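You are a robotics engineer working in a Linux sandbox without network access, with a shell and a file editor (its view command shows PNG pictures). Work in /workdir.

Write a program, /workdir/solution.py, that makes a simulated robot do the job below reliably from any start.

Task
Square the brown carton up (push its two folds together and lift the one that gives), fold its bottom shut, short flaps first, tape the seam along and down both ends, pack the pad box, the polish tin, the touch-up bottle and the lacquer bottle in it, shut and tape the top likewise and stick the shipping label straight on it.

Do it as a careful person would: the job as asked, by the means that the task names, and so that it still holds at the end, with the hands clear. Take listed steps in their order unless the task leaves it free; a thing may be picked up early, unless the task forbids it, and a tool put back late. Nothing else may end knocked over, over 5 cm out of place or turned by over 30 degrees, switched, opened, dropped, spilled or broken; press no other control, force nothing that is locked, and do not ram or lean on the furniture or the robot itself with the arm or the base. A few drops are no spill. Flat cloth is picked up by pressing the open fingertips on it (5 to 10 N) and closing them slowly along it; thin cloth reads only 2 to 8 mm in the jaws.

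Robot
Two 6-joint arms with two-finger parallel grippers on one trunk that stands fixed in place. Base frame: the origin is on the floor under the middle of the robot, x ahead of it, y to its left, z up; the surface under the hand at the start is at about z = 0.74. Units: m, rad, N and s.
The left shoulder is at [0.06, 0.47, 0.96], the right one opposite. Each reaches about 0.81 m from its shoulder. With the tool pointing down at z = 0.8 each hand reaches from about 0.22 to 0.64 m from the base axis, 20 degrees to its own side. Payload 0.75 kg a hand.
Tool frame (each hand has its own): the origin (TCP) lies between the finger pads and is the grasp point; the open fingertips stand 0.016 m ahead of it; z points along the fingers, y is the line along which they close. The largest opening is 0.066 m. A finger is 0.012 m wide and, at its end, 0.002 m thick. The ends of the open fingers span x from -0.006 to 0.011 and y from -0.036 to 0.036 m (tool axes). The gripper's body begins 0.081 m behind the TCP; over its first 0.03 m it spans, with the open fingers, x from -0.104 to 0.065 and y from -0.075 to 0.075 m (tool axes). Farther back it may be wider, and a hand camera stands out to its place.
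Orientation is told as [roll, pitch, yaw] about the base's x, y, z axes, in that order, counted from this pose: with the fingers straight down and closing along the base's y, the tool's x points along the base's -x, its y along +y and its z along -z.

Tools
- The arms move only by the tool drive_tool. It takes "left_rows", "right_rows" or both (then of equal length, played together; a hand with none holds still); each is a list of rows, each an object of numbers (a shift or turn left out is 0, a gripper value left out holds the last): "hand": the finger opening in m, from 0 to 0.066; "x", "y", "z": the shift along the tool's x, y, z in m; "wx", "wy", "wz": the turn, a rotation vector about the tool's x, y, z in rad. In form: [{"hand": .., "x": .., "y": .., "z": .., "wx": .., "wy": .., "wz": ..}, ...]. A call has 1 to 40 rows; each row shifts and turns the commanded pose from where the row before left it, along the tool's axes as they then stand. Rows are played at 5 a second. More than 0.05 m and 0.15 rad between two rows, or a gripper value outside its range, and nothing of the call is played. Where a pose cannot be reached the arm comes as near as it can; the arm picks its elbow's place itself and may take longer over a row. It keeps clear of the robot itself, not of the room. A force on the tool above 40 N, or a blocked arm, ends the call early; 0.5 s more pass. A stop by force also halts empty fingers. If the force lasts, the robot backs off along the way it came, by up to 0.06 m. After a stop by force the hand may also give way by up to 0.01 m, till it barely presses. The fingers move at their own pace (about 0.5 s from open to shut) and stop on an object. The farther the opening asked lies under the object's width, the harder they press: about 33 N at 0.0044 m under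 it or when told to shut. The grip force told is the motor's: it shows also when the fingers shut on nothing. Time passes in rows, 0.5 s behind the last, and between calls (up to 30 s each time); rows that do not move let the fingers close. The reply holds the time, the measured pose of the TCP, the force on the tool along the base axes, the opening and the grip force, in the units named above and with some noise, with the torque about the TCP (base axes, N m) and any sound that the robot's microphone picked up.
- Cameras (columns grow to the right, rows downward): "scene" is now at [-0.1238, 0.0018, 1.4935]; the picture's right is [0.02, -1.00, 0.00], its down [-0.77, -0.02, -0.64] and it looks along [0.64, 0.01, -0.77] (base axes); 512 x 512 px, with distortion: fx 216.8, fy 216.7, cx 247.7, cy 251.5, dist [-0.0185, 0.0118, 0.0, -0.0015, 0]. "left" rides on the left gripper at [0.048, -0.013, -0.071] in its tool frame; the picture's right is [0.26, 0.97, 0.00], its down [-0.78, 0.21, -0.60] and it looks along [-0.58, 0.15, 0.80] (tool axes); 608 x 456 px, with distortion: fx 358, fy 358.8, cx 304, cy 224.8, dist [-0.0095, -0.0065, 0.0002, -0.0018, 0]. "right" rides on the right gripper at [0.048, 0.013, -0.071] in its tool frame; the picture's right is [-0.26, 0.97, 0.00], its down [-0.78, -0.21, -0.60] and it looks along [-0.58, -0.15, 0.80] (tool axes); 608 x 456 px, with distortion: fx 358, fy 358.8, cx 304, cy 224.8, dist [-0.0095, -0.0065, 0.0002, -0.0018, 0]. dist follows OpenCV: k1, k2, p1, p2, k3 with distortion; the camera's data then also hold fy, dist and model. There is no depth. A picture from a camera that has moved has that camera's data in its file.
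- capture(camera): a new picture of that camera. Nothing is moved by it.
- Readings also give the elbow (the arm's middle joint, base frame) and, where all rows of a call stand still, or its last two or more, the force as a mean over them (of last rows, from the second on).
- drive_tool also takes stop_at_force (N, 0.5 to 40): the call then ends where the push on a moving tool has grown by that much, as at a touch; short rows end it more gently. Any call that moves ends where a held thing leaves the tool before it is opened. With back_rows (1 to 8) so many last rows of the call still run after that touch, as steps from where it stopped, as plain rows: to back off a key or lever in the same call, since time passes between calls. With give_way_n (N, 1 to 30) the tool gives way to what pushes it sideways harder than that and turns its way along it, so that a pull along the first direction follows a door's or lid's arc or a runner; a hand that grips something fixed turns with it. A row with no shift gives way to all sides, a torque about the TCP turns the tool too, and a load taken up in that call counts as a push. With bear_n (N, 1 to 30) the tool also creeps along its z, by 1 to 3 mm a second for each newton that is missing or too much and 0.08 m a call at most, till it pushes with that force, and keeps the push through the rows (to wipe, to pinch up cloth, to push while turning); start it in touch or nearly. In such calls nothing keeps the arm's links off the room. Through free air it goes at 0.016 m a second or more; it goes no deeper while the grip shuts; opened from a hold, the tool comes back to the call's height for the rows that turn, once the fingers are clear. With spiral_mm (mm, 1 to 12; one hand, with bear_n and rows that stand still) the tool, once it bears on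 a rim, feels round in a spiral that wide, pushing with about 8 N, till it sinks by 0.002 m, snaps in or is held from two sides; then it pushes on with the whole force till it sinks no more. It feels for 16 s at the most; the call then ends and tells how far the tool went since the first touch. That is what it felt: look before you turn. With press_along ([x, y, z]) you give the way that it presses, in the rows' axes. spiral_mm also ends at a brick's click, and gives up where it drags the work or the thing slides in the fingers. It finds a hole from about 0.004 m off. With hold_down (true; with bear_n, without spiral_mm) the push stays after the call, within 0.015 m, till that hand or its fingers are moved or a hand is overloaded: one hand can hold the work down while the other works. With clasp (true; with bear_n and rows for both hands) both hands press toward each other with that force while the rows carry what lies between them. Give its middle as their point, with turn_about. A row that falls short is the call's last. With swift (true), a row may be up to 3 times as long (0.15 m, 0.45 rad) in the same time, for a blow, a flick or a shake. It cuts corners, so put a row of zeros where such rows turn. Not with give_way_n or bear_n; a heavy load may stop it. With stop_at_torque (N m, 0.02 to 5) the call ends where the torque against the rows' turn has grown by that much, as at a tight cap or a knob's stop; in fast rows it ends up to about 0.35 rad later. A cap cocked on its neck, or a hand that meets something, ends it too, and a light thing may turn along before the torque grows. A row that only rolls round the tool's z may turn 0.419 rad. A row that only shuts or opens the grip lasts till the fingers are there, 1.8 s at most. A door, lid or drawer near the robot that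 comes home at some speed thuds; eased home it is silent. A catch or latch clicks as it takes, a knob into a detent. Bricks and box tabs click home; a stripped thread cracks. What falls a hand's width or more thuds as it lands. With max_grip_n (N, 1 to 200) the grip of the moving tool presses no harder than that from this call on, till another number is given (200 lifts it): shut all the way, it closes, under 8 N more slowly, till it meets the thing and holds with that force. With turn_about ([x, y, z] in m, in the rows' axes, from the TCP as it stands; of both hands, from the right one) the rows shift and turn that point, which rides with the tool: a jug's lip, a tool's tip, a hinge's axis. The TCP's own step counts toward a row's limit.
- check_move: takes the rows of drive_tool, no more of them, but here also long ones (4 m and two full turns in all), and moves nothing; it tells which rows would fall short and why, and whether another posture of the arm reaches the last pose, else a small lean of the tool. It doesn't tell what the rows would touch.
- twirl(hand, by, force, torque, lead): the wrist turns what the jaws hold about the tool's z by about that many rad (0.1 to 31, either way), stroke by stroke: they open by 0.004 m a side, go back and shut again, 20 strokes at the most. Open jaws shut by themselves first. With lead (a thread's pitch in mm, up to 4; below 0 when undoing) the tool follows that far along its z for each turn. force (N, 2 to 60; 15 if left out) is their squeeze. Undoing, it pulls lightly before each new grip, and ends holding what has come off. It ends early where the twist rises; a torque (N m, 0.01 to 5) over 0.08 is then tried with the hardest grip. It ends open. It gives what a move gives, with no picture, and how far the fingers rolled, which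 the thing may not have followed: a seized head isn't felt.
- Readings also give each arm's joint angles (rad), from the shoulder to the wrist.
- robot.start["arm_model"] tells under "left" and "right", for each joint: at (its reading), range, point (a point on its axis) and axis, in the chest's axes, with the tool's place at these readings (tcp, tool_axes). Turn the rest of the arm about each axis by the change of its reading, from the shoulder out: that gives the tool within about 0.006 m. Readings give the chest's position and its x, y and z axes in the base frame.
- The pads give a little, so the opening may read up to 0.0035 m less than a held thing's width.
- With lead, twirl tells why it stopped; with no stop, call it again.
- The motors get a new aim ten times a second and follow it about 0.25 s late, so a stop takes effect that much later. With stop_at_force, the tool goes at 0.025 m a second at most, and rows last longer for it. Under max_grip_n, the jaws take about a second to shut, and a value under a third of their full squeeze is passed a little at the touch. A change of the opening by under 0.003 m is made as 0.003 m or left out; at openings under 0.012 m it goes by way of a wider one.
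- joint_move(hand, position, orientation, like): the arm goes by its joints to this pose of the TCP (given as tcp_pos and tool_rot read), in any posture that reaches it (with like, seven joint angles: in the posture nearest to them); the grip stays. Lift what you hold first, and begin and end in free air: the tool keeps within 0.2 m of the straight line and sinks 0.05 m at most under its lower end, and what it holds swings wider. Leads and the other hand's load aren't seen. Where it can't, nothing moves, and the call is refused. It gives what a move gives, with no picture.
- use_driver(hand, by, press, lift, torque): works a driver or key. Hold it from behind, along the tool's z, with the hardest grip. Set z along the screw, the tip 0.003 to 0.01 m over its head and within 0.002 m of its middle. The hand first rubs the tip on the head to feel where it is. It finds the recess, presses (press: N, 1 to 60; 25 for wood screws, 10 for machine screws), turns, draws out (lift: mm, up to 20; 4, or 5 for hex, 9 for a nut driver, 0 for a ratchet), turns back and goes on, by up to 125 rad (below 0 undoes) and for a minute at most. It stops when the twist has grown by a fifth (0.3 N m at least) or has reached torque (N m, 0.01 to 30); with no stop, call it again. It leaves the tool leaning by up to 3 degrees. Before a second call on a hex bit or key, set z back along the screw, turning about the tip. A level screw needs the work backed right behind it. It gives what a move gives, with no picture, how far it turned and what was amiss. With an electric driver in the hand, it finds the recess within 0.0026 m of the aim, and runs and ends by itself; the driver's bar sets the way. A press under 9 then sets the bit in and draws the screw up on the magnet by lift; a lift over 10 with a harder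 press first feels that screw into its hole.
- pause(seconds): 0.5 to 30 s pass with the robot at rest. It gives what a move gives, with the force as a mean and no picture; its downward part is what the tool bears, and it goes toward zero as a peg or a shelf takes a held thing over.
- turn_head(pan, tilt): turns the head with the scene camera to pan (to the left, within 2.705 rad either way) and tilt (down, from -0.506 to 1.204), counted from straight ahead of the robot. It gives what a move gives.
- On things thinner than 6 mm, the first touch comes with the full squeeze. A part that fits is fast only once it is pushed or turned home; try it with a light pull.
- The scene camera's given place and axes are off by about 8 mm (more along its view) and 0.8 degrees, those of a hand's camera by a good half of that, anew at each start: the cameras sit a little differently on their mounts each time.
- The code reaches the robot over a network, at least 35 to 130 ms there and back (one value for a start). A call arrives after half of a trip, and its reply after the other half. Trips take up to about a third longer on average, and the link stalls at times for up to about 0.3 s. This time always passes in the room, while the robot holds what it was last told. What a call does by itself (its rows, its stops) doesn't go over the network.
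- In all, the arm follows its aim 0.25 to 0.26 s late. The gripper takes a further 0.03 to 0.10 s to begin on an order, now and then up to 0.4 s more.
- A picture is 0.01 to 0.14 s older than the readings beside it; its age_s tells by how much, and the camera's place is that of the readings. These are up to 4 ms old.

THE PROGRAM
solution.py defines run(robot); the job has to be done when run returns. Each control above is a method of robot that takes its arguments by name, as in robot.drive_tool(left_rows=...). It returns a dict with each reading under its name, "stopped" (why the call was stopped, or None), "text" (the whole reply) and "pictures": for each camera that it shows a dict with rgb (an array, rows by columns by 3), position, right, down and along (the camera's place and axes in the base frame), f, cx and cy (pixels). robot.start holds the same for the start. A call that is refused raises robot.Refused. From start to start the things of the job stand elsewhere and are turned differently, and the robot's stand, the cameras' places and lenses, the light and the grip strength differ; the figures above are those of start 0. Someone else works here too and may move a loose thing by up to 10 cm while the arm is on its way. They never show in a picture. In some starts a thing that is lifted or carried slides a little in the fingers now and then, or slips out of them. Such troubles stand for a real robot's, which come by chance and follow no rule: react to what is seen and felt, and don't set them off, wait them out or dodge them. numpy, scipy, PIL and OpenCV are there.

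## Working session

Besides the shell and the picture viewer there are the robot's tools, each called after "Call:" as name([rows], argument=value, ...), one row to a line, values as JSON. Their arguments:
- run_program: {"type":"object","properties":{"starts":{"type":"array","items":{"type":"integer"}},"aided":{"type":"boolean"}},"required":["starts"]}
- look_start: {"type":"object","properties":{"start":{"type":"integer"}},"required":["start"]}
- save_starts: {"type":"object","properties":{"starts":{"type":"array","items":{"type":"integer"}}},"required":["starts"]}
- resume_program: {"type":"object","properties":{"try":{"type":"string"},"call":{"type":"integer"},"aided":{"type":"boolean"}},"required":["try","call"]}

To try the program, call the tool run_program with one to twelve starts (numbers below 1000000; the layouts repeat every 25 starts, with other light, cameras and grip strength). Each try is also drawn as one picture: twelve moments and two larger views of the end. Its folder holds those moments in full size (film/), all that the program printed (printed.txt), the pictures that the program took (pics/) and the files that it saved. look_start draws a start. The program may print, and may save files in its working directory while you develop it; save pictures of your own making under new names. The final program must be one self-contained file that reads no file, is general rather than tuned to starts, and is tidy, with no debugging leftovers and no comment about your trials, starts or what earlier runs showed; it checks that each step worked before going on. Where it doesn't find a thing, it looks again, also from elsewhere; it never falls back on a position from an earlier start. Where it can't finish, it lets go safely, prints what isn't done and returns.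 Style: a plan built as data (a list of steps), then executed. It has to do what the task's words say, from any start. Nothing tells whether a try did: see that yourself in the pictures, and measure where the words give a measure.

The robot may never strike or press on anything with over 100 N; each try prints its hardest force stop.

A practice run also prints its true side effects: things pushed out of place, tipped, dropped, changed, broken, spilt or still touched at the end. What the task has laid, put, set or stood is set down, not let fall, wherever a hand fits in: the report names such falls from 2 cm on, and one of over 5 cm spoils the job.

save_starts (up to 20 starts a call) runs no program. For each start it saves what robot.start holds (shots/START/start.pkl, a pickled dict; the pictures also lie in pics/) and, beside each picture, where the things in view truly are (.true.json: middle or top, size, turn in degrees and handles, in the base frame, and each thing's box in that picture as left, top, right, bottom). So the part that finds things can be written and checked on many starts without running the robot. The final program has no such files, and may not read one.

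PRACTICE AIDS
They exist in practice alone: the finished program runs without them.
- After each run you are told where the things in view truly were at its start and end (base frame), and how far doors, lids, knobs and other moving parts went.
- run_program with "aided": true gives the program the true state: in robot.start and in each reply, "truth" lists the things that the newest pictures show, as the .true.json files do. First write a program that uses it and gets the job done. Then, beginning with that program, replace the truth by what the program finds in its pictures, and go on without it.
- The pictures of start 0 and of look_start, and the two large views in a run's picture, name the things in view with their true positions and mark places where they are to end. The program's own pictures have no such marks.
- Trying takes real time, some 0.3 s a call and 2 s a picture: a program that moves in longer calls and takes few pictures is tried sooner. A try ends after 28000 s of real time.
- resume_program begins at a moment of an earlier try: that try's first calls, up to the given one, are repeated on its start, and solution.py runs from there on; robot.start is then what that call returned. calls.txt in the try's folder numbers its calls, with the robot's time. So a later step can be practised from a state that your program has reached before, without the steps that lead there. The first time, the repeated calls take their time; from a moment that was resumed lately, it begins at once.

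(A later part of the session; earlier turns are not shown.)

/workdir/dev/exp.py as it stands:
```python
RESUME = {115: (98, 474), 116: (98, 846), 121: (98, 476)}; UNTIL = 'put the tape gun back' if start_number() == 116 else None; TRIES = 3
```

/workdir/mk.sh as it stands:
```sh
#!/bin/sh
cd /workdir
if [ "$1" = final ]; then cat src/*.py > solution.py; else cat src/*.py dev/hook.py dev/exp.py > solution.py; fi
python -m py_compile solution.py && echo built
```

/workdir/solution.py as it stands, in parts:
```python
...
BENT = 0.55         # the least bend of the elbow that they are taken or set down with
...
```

Call:
resume_program(try="098_start116", call=846, aided=true)

```text
start 116: the program ran to its end; ended at 1791 s after 71 calls; force stops 0; side effects: none; picture: runs/100_start116/film.png
truly, at the start (base frame, m): brown carton middle [0.363, 0.195, 0.742], turned -90.0 degrees; pad box middle [0.533, -0.127, 0.754], turned -103.0 degrees; brown carton inside top [0.318, 0.195, 0.813], turned -90.0 degrees; polish tin middle [0.664, 0.154, 0.753], turned 105.0 degrees; touch-up bottle middle [0.617, -0.08, 0.777], turned 116.0 degrees; lacquer bottle middle [0.557, 0.029, 0.777], turned 126.0 degrees; shipping label middle [0.576, 0.29, 0.815], turned -90.0 degrees; brown carton left wall middle [0.363, 0.225, 0.748], turned to 2.0 degrees (shut 90.0, open 0.0); brown carton left bottom flap middle [0.28, 0.225, 0.748], turned to 0.0 degrees (shut 90.0, open 0.0); brown carton front bottom flap middle [0.277, 0.195, 0.742], turned to 0.0 degrees (shut 90.0, open 0.0); brown carton left top flap middle [0.445, 0.225, 0.748], turned to 0.0 degrees (shut 90.0, open 0.0); brown carton front top flap middle [0.449, 0.195, 0.742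], turned to 0.0 degrees (shut 90.0, open 0.0); red tape gun middle [0.406, 0.434, 0.769], turned 2.0 degrees; brown carton back wall middle [0.363, 0.055, 0.751], turned to 178.0 degrees (shut 90.0, open 0.0); brown carton back bottom flap middle [0.277, 0.055, 0.751], turned to 0.0 degrees (shut 90.0, open 0.0); brown carton back top flap middle [0.449, 0.055, 0.751], turned to 0.0 degrees (shut 90.0, open 0.0)
truly, at the end (base frame, m): shipping label middle [0.576, 0.29, 0.815], turned -90.0 degrees; red tape gun middle [0.405, 0.436, 0.769], turned 2.0 degrees; label feeder middle [0.614, 0.29, 0.777], turned -90.0 degrees; brown carton back wall middle [0.301, 0.049, 0.792], turned to 91.7 degrees (shut 90.0, open 0.0); brown carton back top flap middle [0.326, 0.024, 0.843], turned to 90.3 degrees (shut 90.0, open 0.0); brown carton front top flap middle [0.38, -0.025, 0.843], turned to 90.4 degrees (shut 90.0, open 0.0); brown carton right top flap middle [0.305, -0.046, 0.839], turned to 90.4 degrees (shut 90.0, open 0.0); brown carton right wall middle [0.28, -0.072, 0.792], turned to 88.3 degrees (shut 90.0, open 0.0)
truly, parts that move: brown carton left wall turns from 90 (shut) to 0 (open) degrees: 2 at the start, 2 to 135 on the way, 88.3 at the end; brown carton left bottom flap turns from 90 (shut) to 0 (open) degrees: 0 at the start, 0 to 148.4 on the way, 89.7 at the end; brown carton front bottom flap turns from 90 (shut) to 0 (open) degrees: 0 at the start, -46.1 to 90.3 on the way, 90 at the end; brown carton left top flap turns from 90 (shut) to 0 (open) degrees: 0 at the start, 0 to 148.9 on the way, 90.4 at the end; brown carton front top flap turns from 90 (shut) to 0 (open) degrees: 0 at the start, -69.3 to 90.4 on the way, 90.4 at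 the end; brown carton back wall turns from 90 (shut) to 0 (open) degrees: 178 at the start, 45 to 178 on the way, 91.7 at the end; brown carton back bottom flap turns from 90 (shut) to 0 (open) degrees: 0 at the start, -47.2 to 90.4 on the way, 90 at the end; brown carton back top flap turns from 90 (shut) to 0 (open) degrees: 0 at the start, -80.9 to 90.3 on the way, 90.3 at the end
done
```

Call:
resume_program(try="098_start121", call=476, aided=true)

```text
start 121: the program ran to its end; ended at 1882 s after 509 calls; force stops 0; side effects: none; picture: runs/101_start121/film.png
truly, at the start (base frame, m): pad box middle [0.331, -0.162, 0.754], turned 88.0 degrees; brown carton inside top [0.286, 0.135, 0.813], turned -61.0 degrees; polish tin middle [0.447, -0.301, 0.753], turned 80.0 degrees; touch-up bottle middle [0.513, -0.299, 0.777], turned 173.0 degrees; lacquer bottle middle [0.594, 0.05, 0.777], turned 121.0 degrees; shipping label middle [0.572, 0.223, 0.815], turned -82.0 degrees; brown carton left wall middle [0.31, 0.183, 0.748], turned to 2.0 degrees (shut 90.0, open 0.0); brown carton left bottom flap middle [0.238, 0.144, 0.748], turned to 0.0 degrees (shut 90.0, open 0.0); brown carton left top flap middle [0.383, 0.223, 0.748], turned to 0.0 degrees (shut 90.0, open 0.0); brown carton back bottom flap middle [0.317, -0.007, 0.751], turned to 0.0 degrees (shut 90.0, open 0.0); brown carton front bottom flap middle [0.249, 0.115, 0.742], turned to 0.0 degrees (shut 90.0, open 0.0); brown carton front top flap middle [0.401, 0.198, 0.742], turned to 0.0 degrees (shut 90.0, open 0.0); brown carton back wall middle [0.392, 0.034, 0.751], turned to 178.0 degrees (shut 90.0, open 0.0); brown carton back top flap middle [0.468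, 0.076, 0.751], turned to 0.0 degrees (shut 90.0, open 0.0); red tape gun middle [0.412, 0.388, 0.769], turned 5.0 degrees; label feeder middle [0.609, 0.228, 0.777], turned -82.0 degrees
truly, at the end (base frame, m): brown carton middle [0.444, -0.068, 0.792], turned -92.0 degrees; shipping label middle [0.392, -0.068, 0.845], turned 178.0 degrees; red tape gun middle [0.415, 0.387, 0.769], turned 5.0 degrees; brown carton right top flap middle [0.368, -0.133, 0.839], turned to 90.1 degrees (shut 90.0, open 0.0); brown carton right wall middle [0.368, -0.169, 0.792], turned to 88.0 degrees (shut 90.0, open 0.0); brown carton back top flap middle [0.336, -0.068, 0.843], turned to 90.3 degrees (shut 90.0, open 0.0); brown carton front top flap middle [0.408, -0.066, 0.843], turned to 90.3 degrees (shut 90.0, open 0.0); brown carton back wall middle [0.3, -0.067, 0.792], turned to 92.0 degrees (shut 90.0, open 0.0)
truly, parts that move: brown carton left wall turns from 90 (shut) to 0 (open) degrees: 2 at the start, 2 to 135 on the way, 88 at the end; brown carton left bottom flap turns from 90 (shut) to 0 (open) degrees: 0 at the start, 0 to 149.2 on the way, 89.7 at the end; brown carton left top flap turns from 90 (shut) to 0 (open) degrees: 0 at the start, 0 to 148.7 on the way, 90 at the end; brown carton back bottom flap turns from 90 (shut) to 0 (open) degrees: 0 at the start, -48.2 to 90.4 on the way, 90 at the end; brown carton front bottom flap turns from 90 (shut) to 0 (open) degrees: 0 at the start, -50.3 to 90.3 on the way, 90 at the end; brown carton front top flap turns from 90 (shut) to 0 (open) degrees: 0 at the start, -82.4 to 90.4 on the way, 90.3 at the end; brown carton back wall turns from 90 (shut) to 0 (open) degrees: 178 at the start, 45 to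 178 on the way, 92 at the end; brown carton back top flap turns from 90 (shut) to 0 (open) degrees: 0 at the start, -86.1 to 90.3 on the way, 90.3 at the end
done
```

```bash
cd /workdir; grep -v "hunt\|   fit" runs/100_start116/log.txt | cut -c1-200; grep -n "FAIL\|MOVED\|^##" runs/101_start121/log.txt | cut -c1-200; cat dev/tapes.py | head -30
```

```text
resumed (98, 116, 846)
## put the tape gun back #846 c0 t=1646
   meas #852 c2 inspect<is_gun_back tape gun pose0 sup 0.17 seen 458 (536 427 769) y6 err (33 37 2) y0.2 tilt 175
   meas #859 c5 find_dropped_gun<return_gun tape gun pose0 sup 0.48 seen 147 (485 334 769) y-14 err (-17 -59 1) y-20.9 tilt 174
   meas #859 c5 find_dropped_gun<return_gun tape gun pose0 sup 0.87 seen 131 (496 490 769) y6 err (-6 97 1) y0.6 tilt 174
   meas #865 c7 find_dropped_gun<return_gun tape gun pose0 sup 0.34 seen 229 (286 473 769) y-174 err (-212 79 2) y0.7 tilt 176
   meas #865 c7 find_dropped_gun<return_gun tape gun pose0 sup 0.74 seen 324 (495 494 769) y5 err (-3 100 2) y0.4 tilt 176
   meas #870 c8 confirm<lift_gun_by_tail tape gun pose0 sup 0.77 seen 219 (495 495 769) y4 err (-2 96 2) y-0.1 tilt 175
   #872 c8 lift_gun_by_tail -0.25,0.024,-20 kt=90 rt=90 c(405 -50 792) y-136 t90 | miss (-1 -1 0) (0 0 0) op (50 66) 
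   #874 c8 grip_handle wait kt=90 rt=90 c(405 -50 792) y-136 t90 | miss (-1 0 -1) (-1 0 -1) op (22 66) 
   #875 c8 lift_gun_by_tail -0.14,0.3,0 rt=90 c(405 -50 792) y-136 t90 | miss (-1 0 -3) (-1 0 -1) op (22 66) 
   #876 c8 tighten_grip wait rt=90 c(405 -50 792) y-136 t90 | miss (-1 1 -2) (-1 0 -1) op (22 66) 
   #879 c8 lay_gun_down -0.147,0.245,30 kt=90 rt=90 c(405 -50 792) y-136 t90 | miss (3 1 4) (-1 0 0) op (22 66) 
   #880 c8 lay_gun_down -0.25,0.033,-20 ft=90 kt=90 rt=90 c(405 -50 792) y-136 t90 | miss (-2 -1 1) (-1 -1 0) op (22 66) 
   meas #889 c10 inspect<locate tape gun pose0 sup 0.83 seen 413 (544 385 769) y5 err (5 -5 0) y-1.4 tilt 0
   meas #892 c11 confirm<take_gun tape gun pose0 sup 0.84 seen 203 (544 386 769) y6 err (5 -4 0) y-0.9 tilt 0
   #899 c11 grip_handle wait ft=90 kt=90 rt=90 c(405 -50 792) y-136 t90 | miss (0 0 0) (-1 -1 0) op (22 66) 
   #901 c11 tighten_grip wait ft=90 kt=90 rt=90 c(405 -50 792) y-136 t90 | miss (-1 1 -2) (-1 -1 0) op (22 66) ROLLER (375 175 -48) pitch 130 roll 47 yaw 31 | mine (374 172 -48)
   meas #917 c14 inspect<is_gun_back tape gun pose0 sup 0.86 seen 476 (554 387 769) y1 err (6 -3 0) y-0.4 tilt 0
## end #917 c14 t=1790
2:## put the tape gun back #476 c0 t=907
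25:## turn it over #547 c14 t=1048
39:## spread the top's long flaps #576 c29 t=1100
51:## pack the pad box #606 c41 t=1153
65:## pack the polish tin #675 c55 t=1264
72:## pack the touch-up bottle #711 c63 t=1324
80:## pack the lacquer bottle #746 c71 t=1389
88:## fold the top's short flaps #784 c79 t=1459
103:## fold the top's long flaps #817 c91 t=1550
111:## tape the top #835 c97 t=1586
165:## put the tape gun back #911 c109 t=1744
168:## stick the label on #923 c113 t=1762
176:   MOVED #947-948 shipping_label [0.572, 0.223, 0.815] -82.0 -> [0.573, 0.223, 0.821] -82.0 tilt 0 grip<peel_label<stick_label
188:## take the hands away #983 c130 t=1877
189:## end #985 c130 t=1881
# sheet of the seam close-ups (bottom left/right, top left/right) and last label view of unaided tries: tapes.py RUN START...
import sys,glob,os,re
from PIL import Image,ImageDraw
run=sys.argv[1]; starts=sys.argv[2:]; W,H=300,225
sheet=Image.new('RGB',(5*W,H*len(starts)))
for r,s in enumerate(starts):
    d='/workdir/runs/%s_start%s/pics/'%(run,s)
    P={int(f.split('_')[0]):f for f in os.listdir(d) if f.endswith('png') and not f.startswith('000')}
    pairs=[n for n in sorted(P) if 'left' in P[n] and 'right' in P.get(n+1,'') and n-1 not in P and n>300]
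    groups=[]
    for n in pairs:
        if groups and n-groups[-1][-1]<130: groups[-1].append(n)
        else: groups.append([n])
    print(s,groups)
    picks=[n+k for g in groups[:2] for n in [g[-1]] for k in (0,1)]; picks+=[None]*(4-len(picks))+[max(P)]
    for c,n in enumerate(picks):
        if n is None: continue
        im=Image.open(d+P[n]).convert('RGB'); im=im.crop((104,60,504,360)) if c<4 else im.crop((104,60,504,360))
        im=im.resize((W,H),Image.LANCZOS); ImageDraw.Draw(im).text((3,3),'%s %s'%(s,P[n]),fill=(0,255,255)); sheet.paste(im,(c*W,r*H))
sheet.save('/tmp/m.png')
```

```bash
cd /workdir && ls runs/101_start121/pics | tail -30 | tr '\n' ' '; python dev/tapes.py 101 121; python dev/lint.py; cp -r src src_101
```

```text
961_right.json 961_right.png 964_left.json 964_left.png 965_right.json 965_right.png 968_left.json 968_left.png 971_left.json 971_left.png 974_left.json 974_left.png 977_left.json 977_left.png 980_scene.json 980_scene.png 981_left.json 981_left.png 982_right.json 982_right.png 986_scene.json 986_scene.png 987_left.json 987_left.png 988_right.json 988_right.png 992_left.json 992_left.png 995_left.json 995_left.png 121 [[539], [964]]
unused [] [] set()
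twice set()
long [] trailing [] lines 2718
```

View /tmp/m.png

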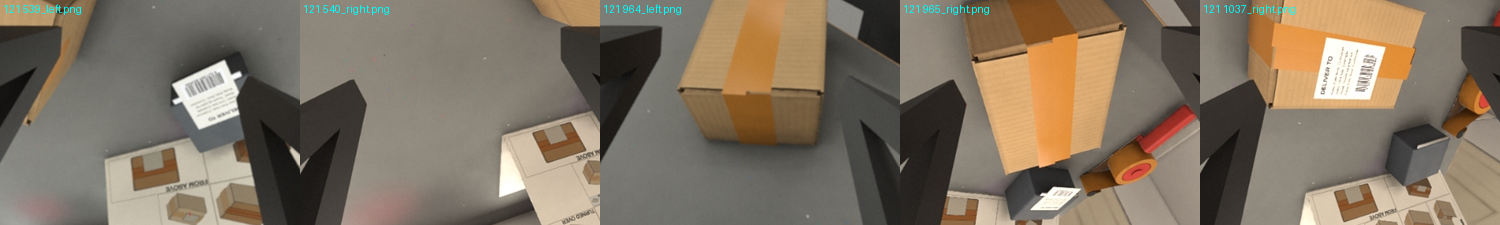

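```bash
cd /workdir && ./mk.sh final
grep -n "truth\|pickle\|open(" solution.py | head
```

```text
built
```

Call:
run_program(starts=[124,125,126,127,128,129,130,131,132,133,134,135])

```text
start 124: the program ran to its end; ended at 1974 s after 969 calls; force stops 0; side effects: none; picture: runs/102_start124/film.png
truly, at the start (base frame, m): brown carton middle [0.305, 0.029, 0.742], turned -84.0 degrees; pad box middle [0.412, -0.272, 0.754], turned 58.0 degrees; brown carton inside top [0.261, 0.025, 0.813], turned -84.0 degrees; polish tin middle [0.569, 0.074, 0.753], turned 89.0 degrees; touch-up bottle middle [0.512, -0.173, 0.777], turned 64.0 degrees; lacquer bottle middle [0.508, -0.076, 0.777], turned 110.0 degrees; shipping label middle [0.536, 0.22, 0.815], turned -92.0 degrees; brown carton back wall middle [0.32, -0.11, 0.751], turned to 178.0 degrees (shut 90.0, open 0.0); brown carton back top flap middle [0.406, -0.101, 0.751], turned to 0.0 degrees (shut 90.0, open 0.0); brown carton left wall middle [0.302, 0.059, 0.748], turned to 2.0 degrees (shut 90.0, open 0.0); brown carton left top flap middle [0.384, 0.068, 0.748], turned to 0.0 degrees (shut 90.0, open 0.0); brown carton back bottom flap middle [0.234, -0.119, 0.751], turned to 0.0 degrees (shut 90.0, open 0.0); brown carton front top flap middle [0.391, 0.038, 0.742], turned to 0.0 degrees (shut 90.0, open 0.0); brown carton left bottom flap middle [0.22, 0.051, 0.748], turned to 0.0 degrees (shut 90.0, open 0.0); brown carton front bottom flap middle [0.219, 0.02, 0.742], turned to 0.0 degrees (shut 90.0, open 0.0); label feeder middle [0.574, 0.219, 0.777], turned -92.0 degrees
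truly, at the end (base frame, m): brown carton middle [0.437, -0.076, 0.792], turned -92.0 degrees; shipping label middle [0.387, -0.077, 0.845], turned 178.0 degrees; red tape gun middle [0.441, 0.379, 0.769], turned -4.0 degrees; brown carton right top flap middle [0.362, -0.141, 0.839], turned to 90.0 degrees (shut 90.0, open 0.0); brown carton right wall middle [0.361, -0.177, 0.792], turned to 88.6 degrees (shut 90.0, open 0.0); brown carton back top flap middle [0.329, -0.075, 0.843], turned to 90.3 degrees (shut 90.0, open 0.0); brown carton front top flap middle [0.401, -0.075, 0.843], turned to 90.3 degrees (shut 90.0, open 0.0); brown carton back wall middle [0.293, -0.074, 0.792], turned to 91.4 degrees (shut 90.0, open 0.0); label feeder middle [0.574, 0.219, 0.777], turned -91.0 degrees
truly, parts that move: brown carton back wall turns from 90 (shut) to 0 (open) degrees: 178 at the start, 45.5 to 178 on the way, 91.4 at the end; brown carton back top flap turns from 90 (shut) to 0 (open) degrees: 0 at the start, -85.2 to 90.3 on the way, 90.3 at the end; brown carton left wall turns from 90 (shut) to 0 (open) degrees: 2 at the start, 2 to 134.5 on the way, 88.6 at the end; brown carton left top flap turns from 90 (shut) to 0 (open) degrees: 0 at the start, 0 to 148.6 on the way, 90 at the end; brown carton back bottom flap turns from 90 (shut) to 0 (open) degrees: 0 at the start, -51.3 to 90.4 on the way, 90 at the end; brown carton front top flap turns from 90 (shut) to 0 (open) degrees: 0 at the start, -84.3 to 90.4 on the way, 90.3 at the end; brown carton left bottom flap turns from 90 (shut) to 0 (open) degrees: 0 at the start, 0 to 149.2 on the way, 89.7 at the end; brown carton front bottom flap turns from 90 (shut) to 0 (open) degrees: 0 at the start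, -53.3 to 90.4 on the way, 90 at the end
The carton is packed, taped and labelled.

start 125: the program ran to its end; ended at 1687 s after 870 calls; force stops 0; side effects: none; picture: runs/102_start125/film.png
truly, at the start (base frame, m): pad box middle [0.515, -0.037, 0.754], turned 75.0 degrees; brown carton inside top [0.252, 0.095, 0.813], turned -79.0 degrees; polish tin middle [0.538, -0.177, 0.753], turned 131.0 degrees; touch-up bottle middle [0.37, -0.224, 0.777], turned 67.0 degrees; lacquer bottle middle [0.519, 0.082, 0.777], turned 141.0 degrees; shipping label middle [0.554, 0.186, 0.815], turned -81.0 degrees; brown carton left top flap middle [0.371, 0.148, 0.748], turned to 0.0 degrees (shut 90.0, open 0.0); brown carton front top flap middle [0.38, 0.119, 0.742], turned to 0.0 degrees (shut 90.0, open 0.0); brown carton left wall middle [0.29, 0.133, 0.748], turned to 2.0 degrees (shut 90.0, open 0.0); brown carton back wall middle [0.322, -0.035, 0.751], turned to 178.0 degrees (shut 90.0, open 0.0); red tape gun middle [0.474, 0.363, 0.769], turned 9.0 degrees; brown carton left bottom flap middle [0.209, 0.117, 0.748], turned to 0.0 degrees (shut 90.0, open 0.0); brown carton back bottom flap middle [0.237, -0.051, 0.751], turned to 0.0 degrees (shut 90.0, open 0.0); label feeder middle [0.592, 0.192, 0.777], turned -81.0 degrees; brown carton back top flap middle [0.406, -0.018, 0.751], turned to 0.0 degrees (shut 90.0, open 0.0)
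truly, at the end (base frame, m): brown carton middle [0.437, -0.094, 0.792], turned -93.0 degrees; shipping label middle [0.386, -0.094, 0.845], turned 177.0 degrees; brown carton right top flap middle [0.361, -0.159, 0.839], turned to 90.0 degrees (shut 90.0, open 0.0); brown carton right wall middle [0.36, -0.195, 0.792], turned to 87.4 degrees (shut 90.0, open 0.0); red tape gun middle [0.477, 0.36, 0.769], turned 8.0 degrees; brown carton back top flap middle [0.329, -0.094, 0.843], turned to 90.3 degrees (shut 90.0, open 0.0); brown carton front top flap middle [0.402, -0.092, 0.843], turned to 90.3 degrees (shut 90.0, open 0.0); brown carton back wall middle [0.294, -0.093, 0.792], turned to 92.6 degrees (shut 90.0, open 0.0)
truly, parts that move: brown carton left top flap turns from 90 (shut) to 0 (open) degrees: 0 at the start, 0 to 147.9 on the way, 90 at the end; brown carton front top flap turns from 90 (shut) to 0 (open) degrees: 0 at the start, -81.5 to 90.4 on the way, 90.3 at the end; brown carton left wall turns from 90 (shut) to 0 (open) degrees: 2 at the start, 2 to 135 on the way, 87.4 at the end; brown carton back wall turns from 90 (shut) to 0 (open) degrees: 178 at the start, 45 to 178 on the way, 92.6 at the end; brown carton left bottom flap turns from 90 (shut) to 0 (open) degrees: 0 at the start, 0 to 149.3 on the way, 89.7 at the end; brown carton back bottom flap turns from 90 (shut) to 0 (open) degrees: 0 at the start, -47.1 to 90.4 on the way, 90 at the end; brown carton back top flap turns from 90 (shut) to 0 (open) degrees: 0 at the start, -83.7 to 90.3 on the way, 90.3 at the end; brown carton front bottom flap turns from 90 (shut) to 0 (open) degrees: 0 at the start, -47.4 to 90.4 on the way, 90 at the end
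The carton is packed, taped and labelled.

start 126: the program ran to its end; ended at 2315 s after 1233 calls; force stops 0; side effects: none; picture: runs/102_start126/film.png
truly, at the start (base frame, m): pad box middle [0.604, 0.056, 0.754], turned 46.0 degrees; brown carton inside top [0.318, 0.145, 0.813], turned -90.0 degrees; polish tin middle [0.437, -0.235, 0.753], turned 12.0 degrees; touch-up bottle middle [0.598, -0.302, 0.777], turned -30.0 degrees; lacquer bottle middle [0.612, -0.198, 0.777], turned -174.0 degrees; shipping label middle [0.576, 0.24, 0.815], turned -90.0 degrees; brown carton left wall middle [0.363, 0.175, 0.748], turned to 2.0 degrees (shut 90.0, open 0.0); brown carton left bottom flap middle [0.281, 0.175, 0.748], turned to 0.0 degrees (shut 90.0, open 0.0); brown carton left top flap middle [0.445, 0.175, 0.748], turned to 0.0 degrees (shut 90.0, open 0.0); brown carton front bottom flap middle [0.277, 0.145, 0.742], turned to 0.0 degrees (shut 90.0, open 0.0); brown carton front top flap middle [0.449, 0.145, 0.742], turned to 0.0 degrees (shut 90.0, open 0.0); red tape gun middle [0.407, 0.384, 0.769], turned 2.0 degrees; brown carton back wall middle [0.363, 0.005, 0.751], turned to 178.0 degrees (shut 90.0, open 0.0); brown carton back bottom flap middle [0.277, 0.005, 0.751], turned to 0.0 degrees (shut 90.0, open 0.0); brown carton back top flap middle [0.449, 0.005, 0.751], turned to 0.0 degrees (shut 90.0, open 0.0); label feeder middle [0.614, 0.24, 0.777], turned -90.0 degrees
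truly, at the end (base frame, m): brown carton middle [0.433, -0.048, 0.792], turned -130.0 degrees; lacquer bottle middle [0.409, -0.043, 0.78], turned 119.0 degrees; shipping label middle [0.576, 0.24, 0.815], turned -90.0 degrees; red tape gun middle [0.431, 0.385, 0.769], turned 2.0 degrees; brown carton right top flap middle [0.334, -0.053, 0.84], turned to 89.0 degrees (shut 90.0, open 0.0); brown carton right wall middle [0.312, -0.081, 0.792], turned to 88.4 degrees (shut 90.0, open 0.0); brown carton front top flap middle [0.431, -0.046, 0.879], turned to 5.4 degrees (shut 90.0, open 0.0); brown carton back top flap middle [0.341, 0.024, 0.866], turned to 49.3 degrees (shut 90.0, open 0.0); brown carton left top flap middle [0.42, 0.047, 0.839], turned to 89.8 degrees (shut 90.0, open 0.0)
truly, parts that move: brown carton left wall turns from 90 (shut) to 0 (open) degrees: 2 at the start, 2 to 135 on the way, 88.4 at the end; brown carton left bottom flap turns from 90 (shut) to 0 (open) degrees: 0 at the start, 0 to 148.9 on the way, 89.7 at the end; brown carton left top flap turns from 90 (shut) to 0 (open) degrees: 0 at the start, 0 to 148.8 on the way, 89.8 at the end; brown carton front bottom flap turns from 90 (shut) to 0 (open) degrees: 0 at the start, -50.5 to 90.3 on the way, 90 at the end; brown carton front top flap turns from 90 (shut) to 0 (open) degrees: 0 at the start, -77.4 to 90.4 on the way, 5.4 at the end; brown carton back wall turns from 90 (shut) to 0 (open) degrees: 178 at the start, 45 to 178 on the way, 91.6 at the end; brown carton back bottom flap turns from 90 (shut) to 0 (open) degrees: 0 at the start, -48.2 to 90.4 on the way, 90 at the end; brown carton back top flap turns from 90 (shut) to 0 (open) degrees: 0 at the start,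 -87.1 to 90.4 on the way, 49.3 at the end
Trying to set the goods aside: stopped in row 8 (right hand): the held thing left the tool; the commanded pose is now the measured one.
Trying to tape the top: the roller has slipped off the lid.
Trying to tape the top: the roller has slipped off the lid.
Trying to tape the top: the roller has slipped off the lid.
Trying to tape the top: the roller has slipped off the lid.
Not done: tape the top; stick the label on; take the hands away

start 127: the program ran to its end; ended at 1681 s after 863 calls; force stops 0; side effects: none; picture: runs/102_start127/film.png
truly, at the start (base frame, m): brown carton middle [0.359, 0.084, 0.742], turned -109.0 degrees; pad box middle [0.601, -0.129, 0.754], turned -170.0 degrees; brown carton inside top [0.317, 0.098, 0.813], turned -109.0 degrees; polish tin middle [0.481, -0.236, 0.753], turned 7.0 degrees; touch-up bottle middle [0.594, -0.033, 0.777], turned 13.0 degrees; lacquer bottle middle [0.526, -0.047, 0.777], turned -132.0 degrees; shipping label middle [0.578, 0.234, 0.815], turned -75.0 degrees; brown carton right top flap middle [0.381, -0.104, 0.744], turned to -0.0 degrees (shut 90.0, open 0.0); brown carton back top flap middle [0.395, -0.077, 0.751], turned to 0.0 degrees (shut 90.0, open 0.0); brown carton left bottom flap middle [0.292, 0.139, 0.748], turned to 0.0 degrees (shut 90.0, open 0.0); brown carton left wall middle [0.369, 0.112, 0.748], turned to 2.0 degrees (shut 90.0, open 0.0); brown carton back wall middle [0.313, -0.048, 0.751], turned to 178.0 degrees (shut 90.0, open 0.0); brown carton front bottom flap middle [0.278, 0.112, 0.742], turned to 0.0 degrees (shut 90.0, open 0.0); brown carton left top flap middle [0.447, 0.085, 0.748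], turned to 0.0 degrees (shut 90.0, open 0.0); brown carton front top flap middle [0.441, 0.055, 0.742], turned to 0.0 degrees (shut 90.0, open 0.0); red tape gun middle [0.415, 0.418, 0.769], turned -5.0 degrees
truly, at the end (base frame, m): brown carton middle [0.446, -0.068, 0.792], turned -89.0 degrees; shipping label middle [0.395, -0.07, 0.845], turned -179.0 degrees; red tape gun middle [0.416, 0.419, 0.769], turned -3.0 degrees; brown carton right top flap middle [0.375, -0.135, 0.839], turned to 90.3 degrees (shut 90.0, open 0.0); brown carton right wall middle [0.376, -0.171, 0.792], turned to 90.0 degrees (shut 90.0, open 0.0); brown carton back top flap middle [0.338, -0.07, 0.843], turned to 90.3 degrees (shut 90.0, open 0.0); brown carton front top flap middle [0.41, -0.069, 0.843], turned to 90.4 degrees (shut 90.0, open 0.0); brown carton back wall middle [0.302, -0.07, 0.792], turned to 90.0 degrees (shut 90.0, open 0.0)
truly, parts that move: brown carton right top flap turns from 90 (shut) to 0 (open) degrees: -0 at the start, -0 to 149.2 on the way, 90.3 at the end; brown carton back top flap turns from 90 (shut) to 0 (open) degrees: 0 at the start, -87.2 to 90.4 on the way, 90.3 at the end; brown carton left bottom flap turns from 90 (shut) to 0 (open) degrees: 0 at the start, 0 to 149 on the way, 89.7 at the end; brown carton left wall turns from 90 (shut) to 0 (open) degrees: 2 at the start, 2 to 135 on the way, 90 at the end; brown carton back wall turns from 90 (shut) to 0 (open) degrees: 178 at the start, 45 to 178 on the way, 90 at the end; brown carton front bottom flap turns from 90 (shut) to 0 (open) degrees: 0 at the start, -49.5 to 90.3 on the way, 90 at the end; brown carton left top flap turns from 90 (shut) to 0 (open) degrees: 0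 at the start, 0 to 148.9 on the way, 90.3 at the end; brown carton front top flap turns from 90 (shut) to 0 (open) degrees: 0 at the start, -80.6 to 90.4 on the way, 90.4 at the end
The carton is packed, taped and labelled.

start 128: the program ran to its end; ended at 1843 s after 953 calls; force stops 0; side effects: none; picture: runs/102_start128/film.png
truly, at the start (base frame, m): brown carton middle [0.418, 0.171, 0.742], turned -76.0 degrees; pad box middle [0.621, 0.196, 0.754], turned -136.0 degrees; brown carton inside top [0.375, 0.161, 0.813], turned -76.0 degrees; polish tin middle [0.641, -0.115, 0.753], turned -149.0 degrees; touch-up bottle middle [0.629, 0.12, 0.777], turned 172.0 degrees; lacquer bottle middle [0.725, 0.236, 0.777], turned 172.0 degrees; shipping label middle [0.603, 0.339, 0.815], turned -78.0 degrees; brown carton back bottom flap middle [0.367, 0.015, 0.751], turned to 0.0 degrees (shut 90.0, open 0.0); brown carton back wall middle [0.451, 0.035, 0.751], turned to 178.0 degrees (shut 90.0, open 0.0); brown carton back top flap middle [0.535, 0.056, 0.751], turned to 0.0 degrees (shut 90.0, open 0.0); brown carton front bottom flap middle [0.334, 0.151, 0.742], turned to 0.0 degrees (shut 90.0, open 0.0); brown carton left bottom flap middle [0.331, 0.181, 0.748], turned to 0.0 degrees (shut 90.0, open 0.0); red tape gun middle [0.432, 0.528, 0.769], turned -3.0 degrees; brown carton left wall middle [0.411, 0.2, 0.748], turned to 2.0 degrees (shut 90.0, open 0.0); brown carton left top flap middle [0.491, 0.22, 0.748], turned to 0.0 degrees (shut 90.0, open 0.0); brown carton front top flap middle [0.502, 0.192, 0.742], turned to 0.0 degrees (shut 90.0, open 0.0)
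truly, at the end (base frame, m): brown carton middle [0.436, -0.071, 0.792], turned -93.0 degrees; shipping label middle [0.385, -0.072, 0.845], turned 177.0 degrees; red tape gun middle [0.434, 0.527, 0.769], turned -4.0 degrees; brown carton right top flap middle [0.359, -0.136, 0.839], turned to 90.3 degrees (shut 90.0, open 0.0); brown carton right wall middle [0.359, -0.172, 0.792], turned to 87.5 degrees (shut 90.0, open 0.0); brown carton back top flap middle [0.328, -0.072, 0.843], turned to 90.2 degrees (shut 90.0, open 0.0); brown carton front top flap middle [0.4, -0.069, 0.843], turned to 90.3 degrees (shut 90.0, open 0.0); brown carton back wall middle [0.292, -0.07, 0.792], turned to 92.5 degrees (shut 90.0, open 0.0)
truly, parts that move: brown carton back bottom flap turns from 90 (shut) to 0 (open) degrees: 0 at the start, -53.3 to 90.4 on the way, 90 at the end; brown carton back wall turns from 90 (shut) to 0 (open) degrees: 178 at the start, 45 to 178 on the way, 92.5 at the end; brown carton back top flap turns from 90 (shut) to 0 (open) degrees: 0 at the start, -82 to 90.3 on the way, 90.2 at the end; brown carton front bottom flap turns from 90 (shut) to 0 (open) degrees: 0 at the start, -46.8 to 90.3 on the way, 90 at the end; brown carton left bottom flap turns from 90 (shut) to 0 (open) degrees: 0 at the start, 0 to 148.7 on the way, 89.7 at the end; brown carton left wall turns from 90 (shut) to 0 (open) degrees: 2 at the start, 2 to 135 on the way, 87.5 at the end; brown carton left top flap turns from 90 (shut) to 0 (open) degrees: 0 at the start, 0 to 148.2 on the way, 90 at the end; brown carton front top flap turns from 90 (shut) to 0 (open) degrees: 0 at the start, -83.8 to 90.4 on the way, 90.3 at the end
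The carton is packed, taped and labelled.

start 129: the program ran to its end; ended at 2219 s after 1129 calls; force stops 0; side effects: none; picture: runs/102_start129/film.png
truly, at the start (base frame, m): brown carton middle [0.421, 0.178, 0.742], turned -88.0 degrees; pad box middle [0.663, 0.112, 0.754], turned 16.0 degrees; brown carton inside top [0.376, 0.176, 0.813], turned -88.0 degrees; polish tin middle [0.466, -0.13, 0.753], turned 111.0 degrees; touch-up bottle middle [0.584, -0.066, 0.777], turned 57.0 degrees; lacquer bottle middle [0.611, -0.224, 0.777], turned -180.0 degrees; shipping label middle [0.643, 0.222, 0.815], turned -72.0 degrees; red tape gun middle [0.43, 0.409, 0.769], turned -5.0 degrees; brown carton left wall middle [0.42, 0.208, 0.748], turned to 2.0 degrees (shut 90.0, open 0.0); brown carton left top flap middle [0.502, 0.211, 0.748], turned to 0.0 degrees (shut 90.0, open 0.0); brown carton left bottom flap middle [0.337, 0.205, 0.748], turned to 0.0 degrees (shut 90.0, open 0.0); brown carton front top flap middle [0.507, 0.181, 0.742], turned to 0.0 degrees (shut 90.0, open 0.0); brown carton front bottom flap middle [0.335, 0.174, 0.742], turned to 0.0 degrees (shut 90.0, open 0.0); label feeder middle [0.679, 0.234, 0.777], turned -72.0 degrees; brown carton back wall middle [0.426, 0.038, 0.751], turned to 178.0 degrees (shut 90.0, open 0.0); brown carton back top flap middle [0.513, 0.041, 0.751], turned to 0.0 degrees (shut 90.0, open 0.0)
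truly, at the end (base frame, m): brown carton middle [0.403, -0.049, 0.792], turned -137.0 degrees; pad box middle [0.391, 0.022, 0.761], turned 59.0 degrees; brown carton inside top [0.354, 0.004, 0.748], turned -137.0 degrees; polish tin middle [0.326, -0.027, 0.76], turned 89.0 degrees; touch-up bottle middle [0.325, 0.027, 0.781], turned 165.0 degrees; lacquer bottle middle [0.548, -0.602, 0.777], turned 134.0 degrees; shipping label middle [0.643, 0.222, 0.815], turned -72.0 degrees; red tape gun middle [0.431, 0.407, 0.769], turned -5.0 degrees; brown carton right top flap middle [0.278, -0.068, 0.875], turned to 0.0 degrees (shut 90.0, open 0.0); brown carton back top flap middle [0.284, 0.07, 0.869], turned to -44.1 degrees (shut 90.0, open 0.0); brown carton front top flap middle [0.422, -0.068, 0.867], turned to -48.7 degrees (shut 90.0, open 0.0); brown carton left top flap middle [0.426, 0.071, 0.875], turned to 0.3 degrees (shut 90.0, open 0.0); brown carton right wall middle [0.278, -0.068, 0.792], turned to 87.6 degrees (shut 90.0, open 0.0)
truly, parts that move: brown carton left wall turns from 90 (shut) to 0 (open) degrees: 2 at the start, 2 to 135 on the way, 87.6 at the end; brown carton left top flap turns from 90 (shut) to 0 (open) degrees: 0 at the start, 0 to 0.4 on the way, 0.3 at the end; brown carton left bottom flap turns from 90 (shut) to 0 (open) degrees: 0 at the start, 0 to 148.9 on the way, 89.9 at the end; brown carton front top flap turns from 90 (shut) to 0 (open) degrees: 0 at the start, -85 to 2.6 on the way, -48.7 at the end; brown carton front bottom flap turns from 90 (shut) to 0 (open) degrees: 0 at the start, -45.9 to 90.3 on the way, 90.2 at the end; brown carton back wall turns from 90 (shut) to 0 (open) degrees: 178 at the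 start, 45 to 178 on the way, 92.4 at the end; brown carton back top flap turns from 90 (shut) to 0 (open) degrees: 0 at the start, -77.4 to 2.8 on the way, -44.1 at the end; brown carton back bottom flap turns from 90 (shut) to 0 (open) degrees: 0 at the start, -48.6 to 90.4 on the way, 90.2 at the end
Trying to pack the touch-up bottle: the touch-up bottle is not to be seen.
Trying to pack the touch-up bottle: the touch-up bottle is not to be seen.
Trying to pack the touch-up bottle: the touch-up bottle is not to be seen.
Not done: pack the touch-up bottle; pack the lacquer bottle; fold the top's short flaps; fold the top's long flaps; tape the top; stick the label on; take the hands away

start 130: the program ran to its end; ended at 1851 s after 920 calls; force stops 1, the hardest at 43 N; side effects: none; picture: runs/102_start130/film.png
truly, at the start (base frame, m): brown carton middle [0.362, 0.088, 0.742], turned -111.0 degrees; pad box middle [0.567, 0.01, 0.754], turned -117.0 degrees; brown carton inside top [0.32, 0.104, 0.813], turned -111.0 degrees; polish tin middle [0.484, -0.111, 0.753], turned -166.0 degrees; touch-up bottle middle [0.558, 0.118, 0.777], turned 62.0 degrees; lacquer bottle middle [0.498, -0.198, 0.777], turned -92.0 degrees; shipping label middle [0.544, 0.239, 0.815], turned -92.0 degrees; brown carton back wall middle [0.312, -0.042, 0.751], turned to 178.0 degrees (shut 90.0, open 0.0); brown carton back bottom flap middle [0.231, -0.011, 0.751], turned to 0.0 degrees (shut 90.0, open 0.0); brown carton back top flap middle [0.393, -0.073, 0.751], turned to 0.0 degrees (shut 90.0, open 0.0); brown carton left bottom flap middle [0.296, 0.146, 0.748], turned to 0.0 degrees (shut 90.0, open 0.0); brown carton left wall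 middle [0.373, 0.116, 0.748], turned to 2.0 degrees (shut 90.0, open 0.0); brown carton front bottom flap middle [0.281, 0.119, 0.742], turned to 0.0 degrees (shut 90.0, open 0.0); red tape gun middle [0.406, 0.384, 0.769], turned 2.0 degrees; brown carton left top flap middle [0.45, 0.087, 0.748], turned to 0.0 degrees (shut 90.0, open 0.0); brown carton front top flap middle [0.443, 0.057, 0.742], turned to 0.0 degrees (shut 90.0, open 0.0)
truly, at the end (base frame, m): brown carton middle [0.43, -0.072, 0.792], turned -92.0 degrees; shipping label middle [0.38, -0.072, 0.845], turned 178.0 degrees; red tape gun middle [0.409, 0.381, 0.769], turned 2.0 degrees; brown carton right top flap middle [0.354, -0.138, 0.839], turned to 90.0 degrees (shut 90.0, open 0.0); brown carton right wall middle [0.354, -0.174, 0.792], turned to 87.5 degrees (shut 90.0, open 0.0); brown carton back top flap middle [0.322, -0.074, 0.843], turned to 90.2 degrees (shut 90.0, open 0.0); brown carton front top flap middle [0.395, -0.071, 0.843], turned to 90.3 degrees (shut 90.0, open 0.0); brown carton back wall middle [0.287, -0.072, 0.792], turned to 92.5 degrees (shut 90.0, open 0.0); label feeder middle [0.582, 0.237, 0.777], turned -92.0 degrees
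truly, parts that move: brown carton back wall turns from 90 (shut) to 0 (open) degrees: 178 at the start, 45 to 178 on the way, 92.5 at the end; brown carton back bottom flap turns from 90 (shut) to 0 (open) degrees: 0 at the start, -55 to 90.4 on the way, 90 at the end; brown carton back top flap turns from 90 (shut) to 0 (open) degrees: 0 at the start, -83.4 to 90.3 on the way, 90.2 at the end; brown carton left bottom flap turns from 90 (shut) to 0 (open) degrees: 0 at the start, 0 to 148.4 on the way, 89.7 at the end; brown carton left wall turns from 90 (shut) to 0 (open) degrees: 2 at the start, 2 to 135 on the way, 87.5 at the end; brown carton front bottom flap turns from 90 (shut) to 0 (open) degrees: 0 at the start, -46.3 to 90.3 on the way, 90 at the end; brown carton left top flap turns from 90 (shut) to 0 (open) degrees: 0 at the start, 0 to 148.2 on the way, 90 at the end; brown carton front top flap turns from 90 (shut) to 0 (open) degrees: 0 at the start, -82.7 to 90.4 on the way, 90.3 at the end
Trying to square the carton up: stopped in row 2 (right hand): the force on the tool passed its limit at 43 N (the readings are from after the stop); the commanded pose is now the measured one.
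The carton is packed, taped and labelled.

start 131: the program ran to its end; ended at 1684 s after 884 calls; force stops 0; side effects: none; picture: runs/102_start131/film.png
truly, at the start (base frame, m): pad box middle [0.577, -0.075, 0.754], turned -78.0 degrees; brown carton inside top [0.252, 0.062, 0.813], turned -77.0 degrees; polish tin middle [0.518, -0.169, 0.753], turned 170.0 degrees; touch-up bottle middle [0.585, -0.263, 0.777], turned -125.0 degrees; lacquer bottle middle [0.496, -0.049, 0.777], turned -3.0 degrees; shipping label middle [0.537, 0.104, 0.815], turned -78.0 degrees; brown carton left top flap middle [0.369, 0.121, 0.748], turned to 0.0 degrees (shut 90.0, open 0.0); brown carton left wall middle [0.288, 0.102, 0.748], turned to 2.0 degrees (shut 90.0, open 0.0); brown carton front top flap middle [0.379, 0.093, 0.742], turned to 0.0 degrees (shut 90.0, open 0.0); brown carton left bottom flap middle [0.208, 0.083, 0.748], turned to 0.0 degrees (shut 90.0, open 0.0); brown carton back top flap middle [0.412, -0.043, 0.751], turned to 0.0 degrees (shut 90.0, open 0.0); brown carton back wall middle [0.328, -0.063, 0.751], turned to 178.0 degrees (shut 90.0, open 0.0); brown carton back bottom flap middle [0.244, -0.083, 0.751], turned to 0.0 degrees (shut 90.0, open 0.0); label feeder middle [0.574, 0.111, 0.777], turned -78.0 degrees; red tape gun middle [0.522, 0.345, 0.769], turned -5.0 degrees
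truly, at the end (base frame, m): brown carton middle [0.437, -0.143, 0.792], turned -90.0 degrees; shipping label middle [0.386, -0.146, 0.845], turned 180.0 degrees; brown carton right top flap middle [0.365, -0.21, 0.839], turned to 90.8 degrees (shut 90.0, open 0.0); brown carton right wall middle [0.365, -0.245, 0.792], turned to 89.7 degrees (shut 90.0, open 0.0); brown carton back top flap middle [0.329, -0.144, 0.843], turned to 90.3 degrees (shut 90.0, open 0.0); brown carton front top flap middle [0.401, -0.143, 0.843], turned to 90.4 degrees (shut 90.0, open 0.0); brown carton back wall middle [0.293, -0.143, 0.792], turned to 90.3 degrees (shut 90.0, open 0.0); red tape gun middle [0.524, 0.344, 0.769], turned -6.0 degrees; brown carton left top flap middle [0.365, -0.077, 0.839], turned to 90.5 degrees (shut 90.0, open 0.0)
truly, parts that move: brown carton left top flap turns from 90 (shut) to 0 (open) degrees: 0 at the start, 0 to 149.1 on the way, 90.5 at the end; brown carton left wall turns from 90 (shut) to 0 (open) degrees: 2 at the start, 2 to 135 on the way, 89.7 at the end; brown carton front top flap turns from 90 (shut) to 0 (open) degrees: 0 at the start, -83.5 to 90.4 on the way, 90.4 at the end; brown carton left bottom flap turns from 90 (shut) to 0 (open) degrees: 0 at the start, 0 to 149.2 on the way, 89.7 at the end; brown carton back top flap turns from 90 (shut) to 0 (open) degrees: 0 at the start, -86.9 to 90.4 on the way, 90.3 at the end; brown carton back wall turns from 90 (shut) to 0 (open) degrees: 178 at the start, 45 to 178 on the way, 90.3 at the end; brown carton back bottom flap turns from 90 (shut) to 0 (open) degrees: 0 at the start, -48 to 90.4 on the way, 90 at the end; brown carton front bottom flap turns from 90 (shut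) to 0 (open) degrees: 0 at the start, -50.6 to 90.4 on the way, 90 at the end
The carton is packed, taped and labelled.

start 132: the program ran to its end; ended at 1775 s after 904 calls; force stops 0; side effects: none; picture: runs/102_start132/film.png
truly, at the start (base frame, m): pad box middle [0.614, -0.124, 0.754], turned 127.0 degrees; brown carton inside top [0.23, 0.119, 0.813], turned -59.0 degrees; polish tin middle [0.425, -0.23, 0.753], turned 91.0 degrees; touch-up bottle middle [0.42, -0.126, 0.777], turned 38.0 degrees; lacquer bottle middle [0.625, 0.095, 0.777], turned -42.0 degrees; shipping label middle [0.523, 0.243, 0.815], turned -67.0 degrees; brown carton left top flap middle [0.325, 0.21, 0.748], turned to 0.0 degrees (shut 90.0, open 0.0); brown carton front top flap middle [0.343, 0.186, 0.742], turned to 0.0 degrees (shut 90.0, open 0.0); label feeder middle [0.558, 0.258, 0.777], turned -67.0 degrees; brown carton back top flap middle [0.414, 0.065, 0.751], turned to 0.0 degrees (shut 90.0, open 0.0); brown carton left wall middle [0.254, 0.168, 0.748], turned to 2.0 degrees (shut 90.0, open 0.0); brown carton back wall middle [0.34, 0.021, 0.751], turned to 178.0 degrees (shut 90.0, open 0.0); red tape gun middle [0.408, 0.432, 0.769], turned 6.0 degrees; brown carton back bottom flap middle [0.266, -0.022, 0.751], turned to 0.0 degrees (shut 90.0, open 0.0); brown carton left bottom flap middle [0.183, 0.126, 0.748], turned to 0.0 degrees (shut 90.0, open 0.0); carton leaflet middle [0.775, 0.068, 0.873], turned -91.0 degrees
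truly, at the end (base frame, m): brown carton middle [0.436, -0.066, 0.792], turned -92.0 degrees; shipping label middle [0.384, -0.067, 0.845], turned 178.0 degrees; red tape gun middle [0.412, 0.431, 0.769], turned 5.0 degrees; brown carton right top flap middle [0.361, -0.132, 0.839], turned to 90.4 degrees (shut 90.0, open 0.0); brown carton right wall middle [0.361, -0.167, 0.792], turned to 88.4 degrees (shut 90.0, open 0.0); brown carton back top flap middle [0.328, -0.066, 0.843], turned to 90.3 degrees (shut 90.0, open 0.0); label feeder middle [0.558, 0.258, 0.777], turned -67.0 degrees; brown carton front top flap middle [0.401, -0.065, 0.843], turned to 90.3 degrees (shut 90.0, open 0.0); brown carton back wall middle [0.293, -0.065, 0.792], turned to 91.6 degrees (shut 90.0, open 0.0)
truly, parts that move: brown carton left top flap turns from 90 (shut) to 0 (open) degrees: 0 at the start, 0 to 148.9 on the way, 90 at the end; brown carton front top flap turns from 90 (shut) to 0 (open) degrees: 0 at the start, -85.3 to 90.4 on the way, 90.3 at the end; brown carton back top flap turns from 90 (shut) to 0 (open) degrees: 0 at the start, -84.2 to 90.4 on the way, 90.3 at the end; brown carton left wall turns from 90 (shut) to 0 (open) degrees: 2 at the start, 2 to 135 on the way, 88.4 at the end; brown carton back wall turns from 90 (shut) to 0 (open) degrees: 178 at the start, 45 to 178 on the way, 91.6 at the end; brown carton back bottom flap turns from 90 (shut) to 0 (open) degrees: 0 at the start, -49 to 90.4 on the way, 90 at the end; brown carton left bottom flap turns from 90 (shut) to 0 (open) degrees: 0 at the start, 0 to 148.8 on the way, 89.7 at the end; brown carton front bottom flap turns from 90 (shut) to 0 (open) degrees: 0 at the start, -47.5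 to 90.3 on the way, 90 at the end
The carton is packed, taped and labelled.

start 133: the program ran to its end; ended at 1756 s after 922 calls; force stops 0; side effects: none; picture: runs/102_start133/film.png
truly, at the start (base frame, m): brown carton middle [0.363, 0.145, 0.742], turned -90.0 degrees; pad box middle [0.485, -0.175, 0.754], turned -108.0 degrees; brown carton inside top [0.318, 0.145, 0.813], turned -90.0 degrees; polish tin middle [0.621, -0.092, 0.753], turned -137.0 degrees; touch-up bottle middle [0.55, -0.187, 0.777], turned -20.0 degrees; lacquer bottle middle [0.66, 0.127, 0.777], turned 110.0 degrees; shipping label middle [0.576, 0.24, 0.815], turned -90.0 degrees; brown carton left bottom flap middle [0.281, 0.175, 0.748], turned to 0.0 degrees (shut 90.0, open 0.0); brown carton back bottom flap middle [0.277, 0.005, 0.751], turned to 0.0 degrees (shut 90.0, open 0.0); brown carton left wall middle [0.363, 0.175, 0.748], turned to 2.0 degrees (shut 90.0, open 0.0); brown carton front bottom flap middle [0.277, 0.145, 0.742], turned to 0.0 degrees (shut 90.0, open 0.0); brown carton back wall middle [0.363, 0.005, 0.751], turned to 178.0 degrees (shut 90.0, open 0.0); brown carton left top flap middle [0.445, 0.175, 0.748], turned to 0.0 degrees (shut 90.0, open 0.0); brown carton front top flap middle [0.449, 0.145, 0.742], turned to 0.0 degrees (shut 90.0, open 0.0); brown carton back top flap middle [0.449, 0.005, 0.751], turned to 0.0 degrees (shut 90.0, open 0.0); red tape gun middle [0.407, 0.384, 0.769], turned 2.0 degrees
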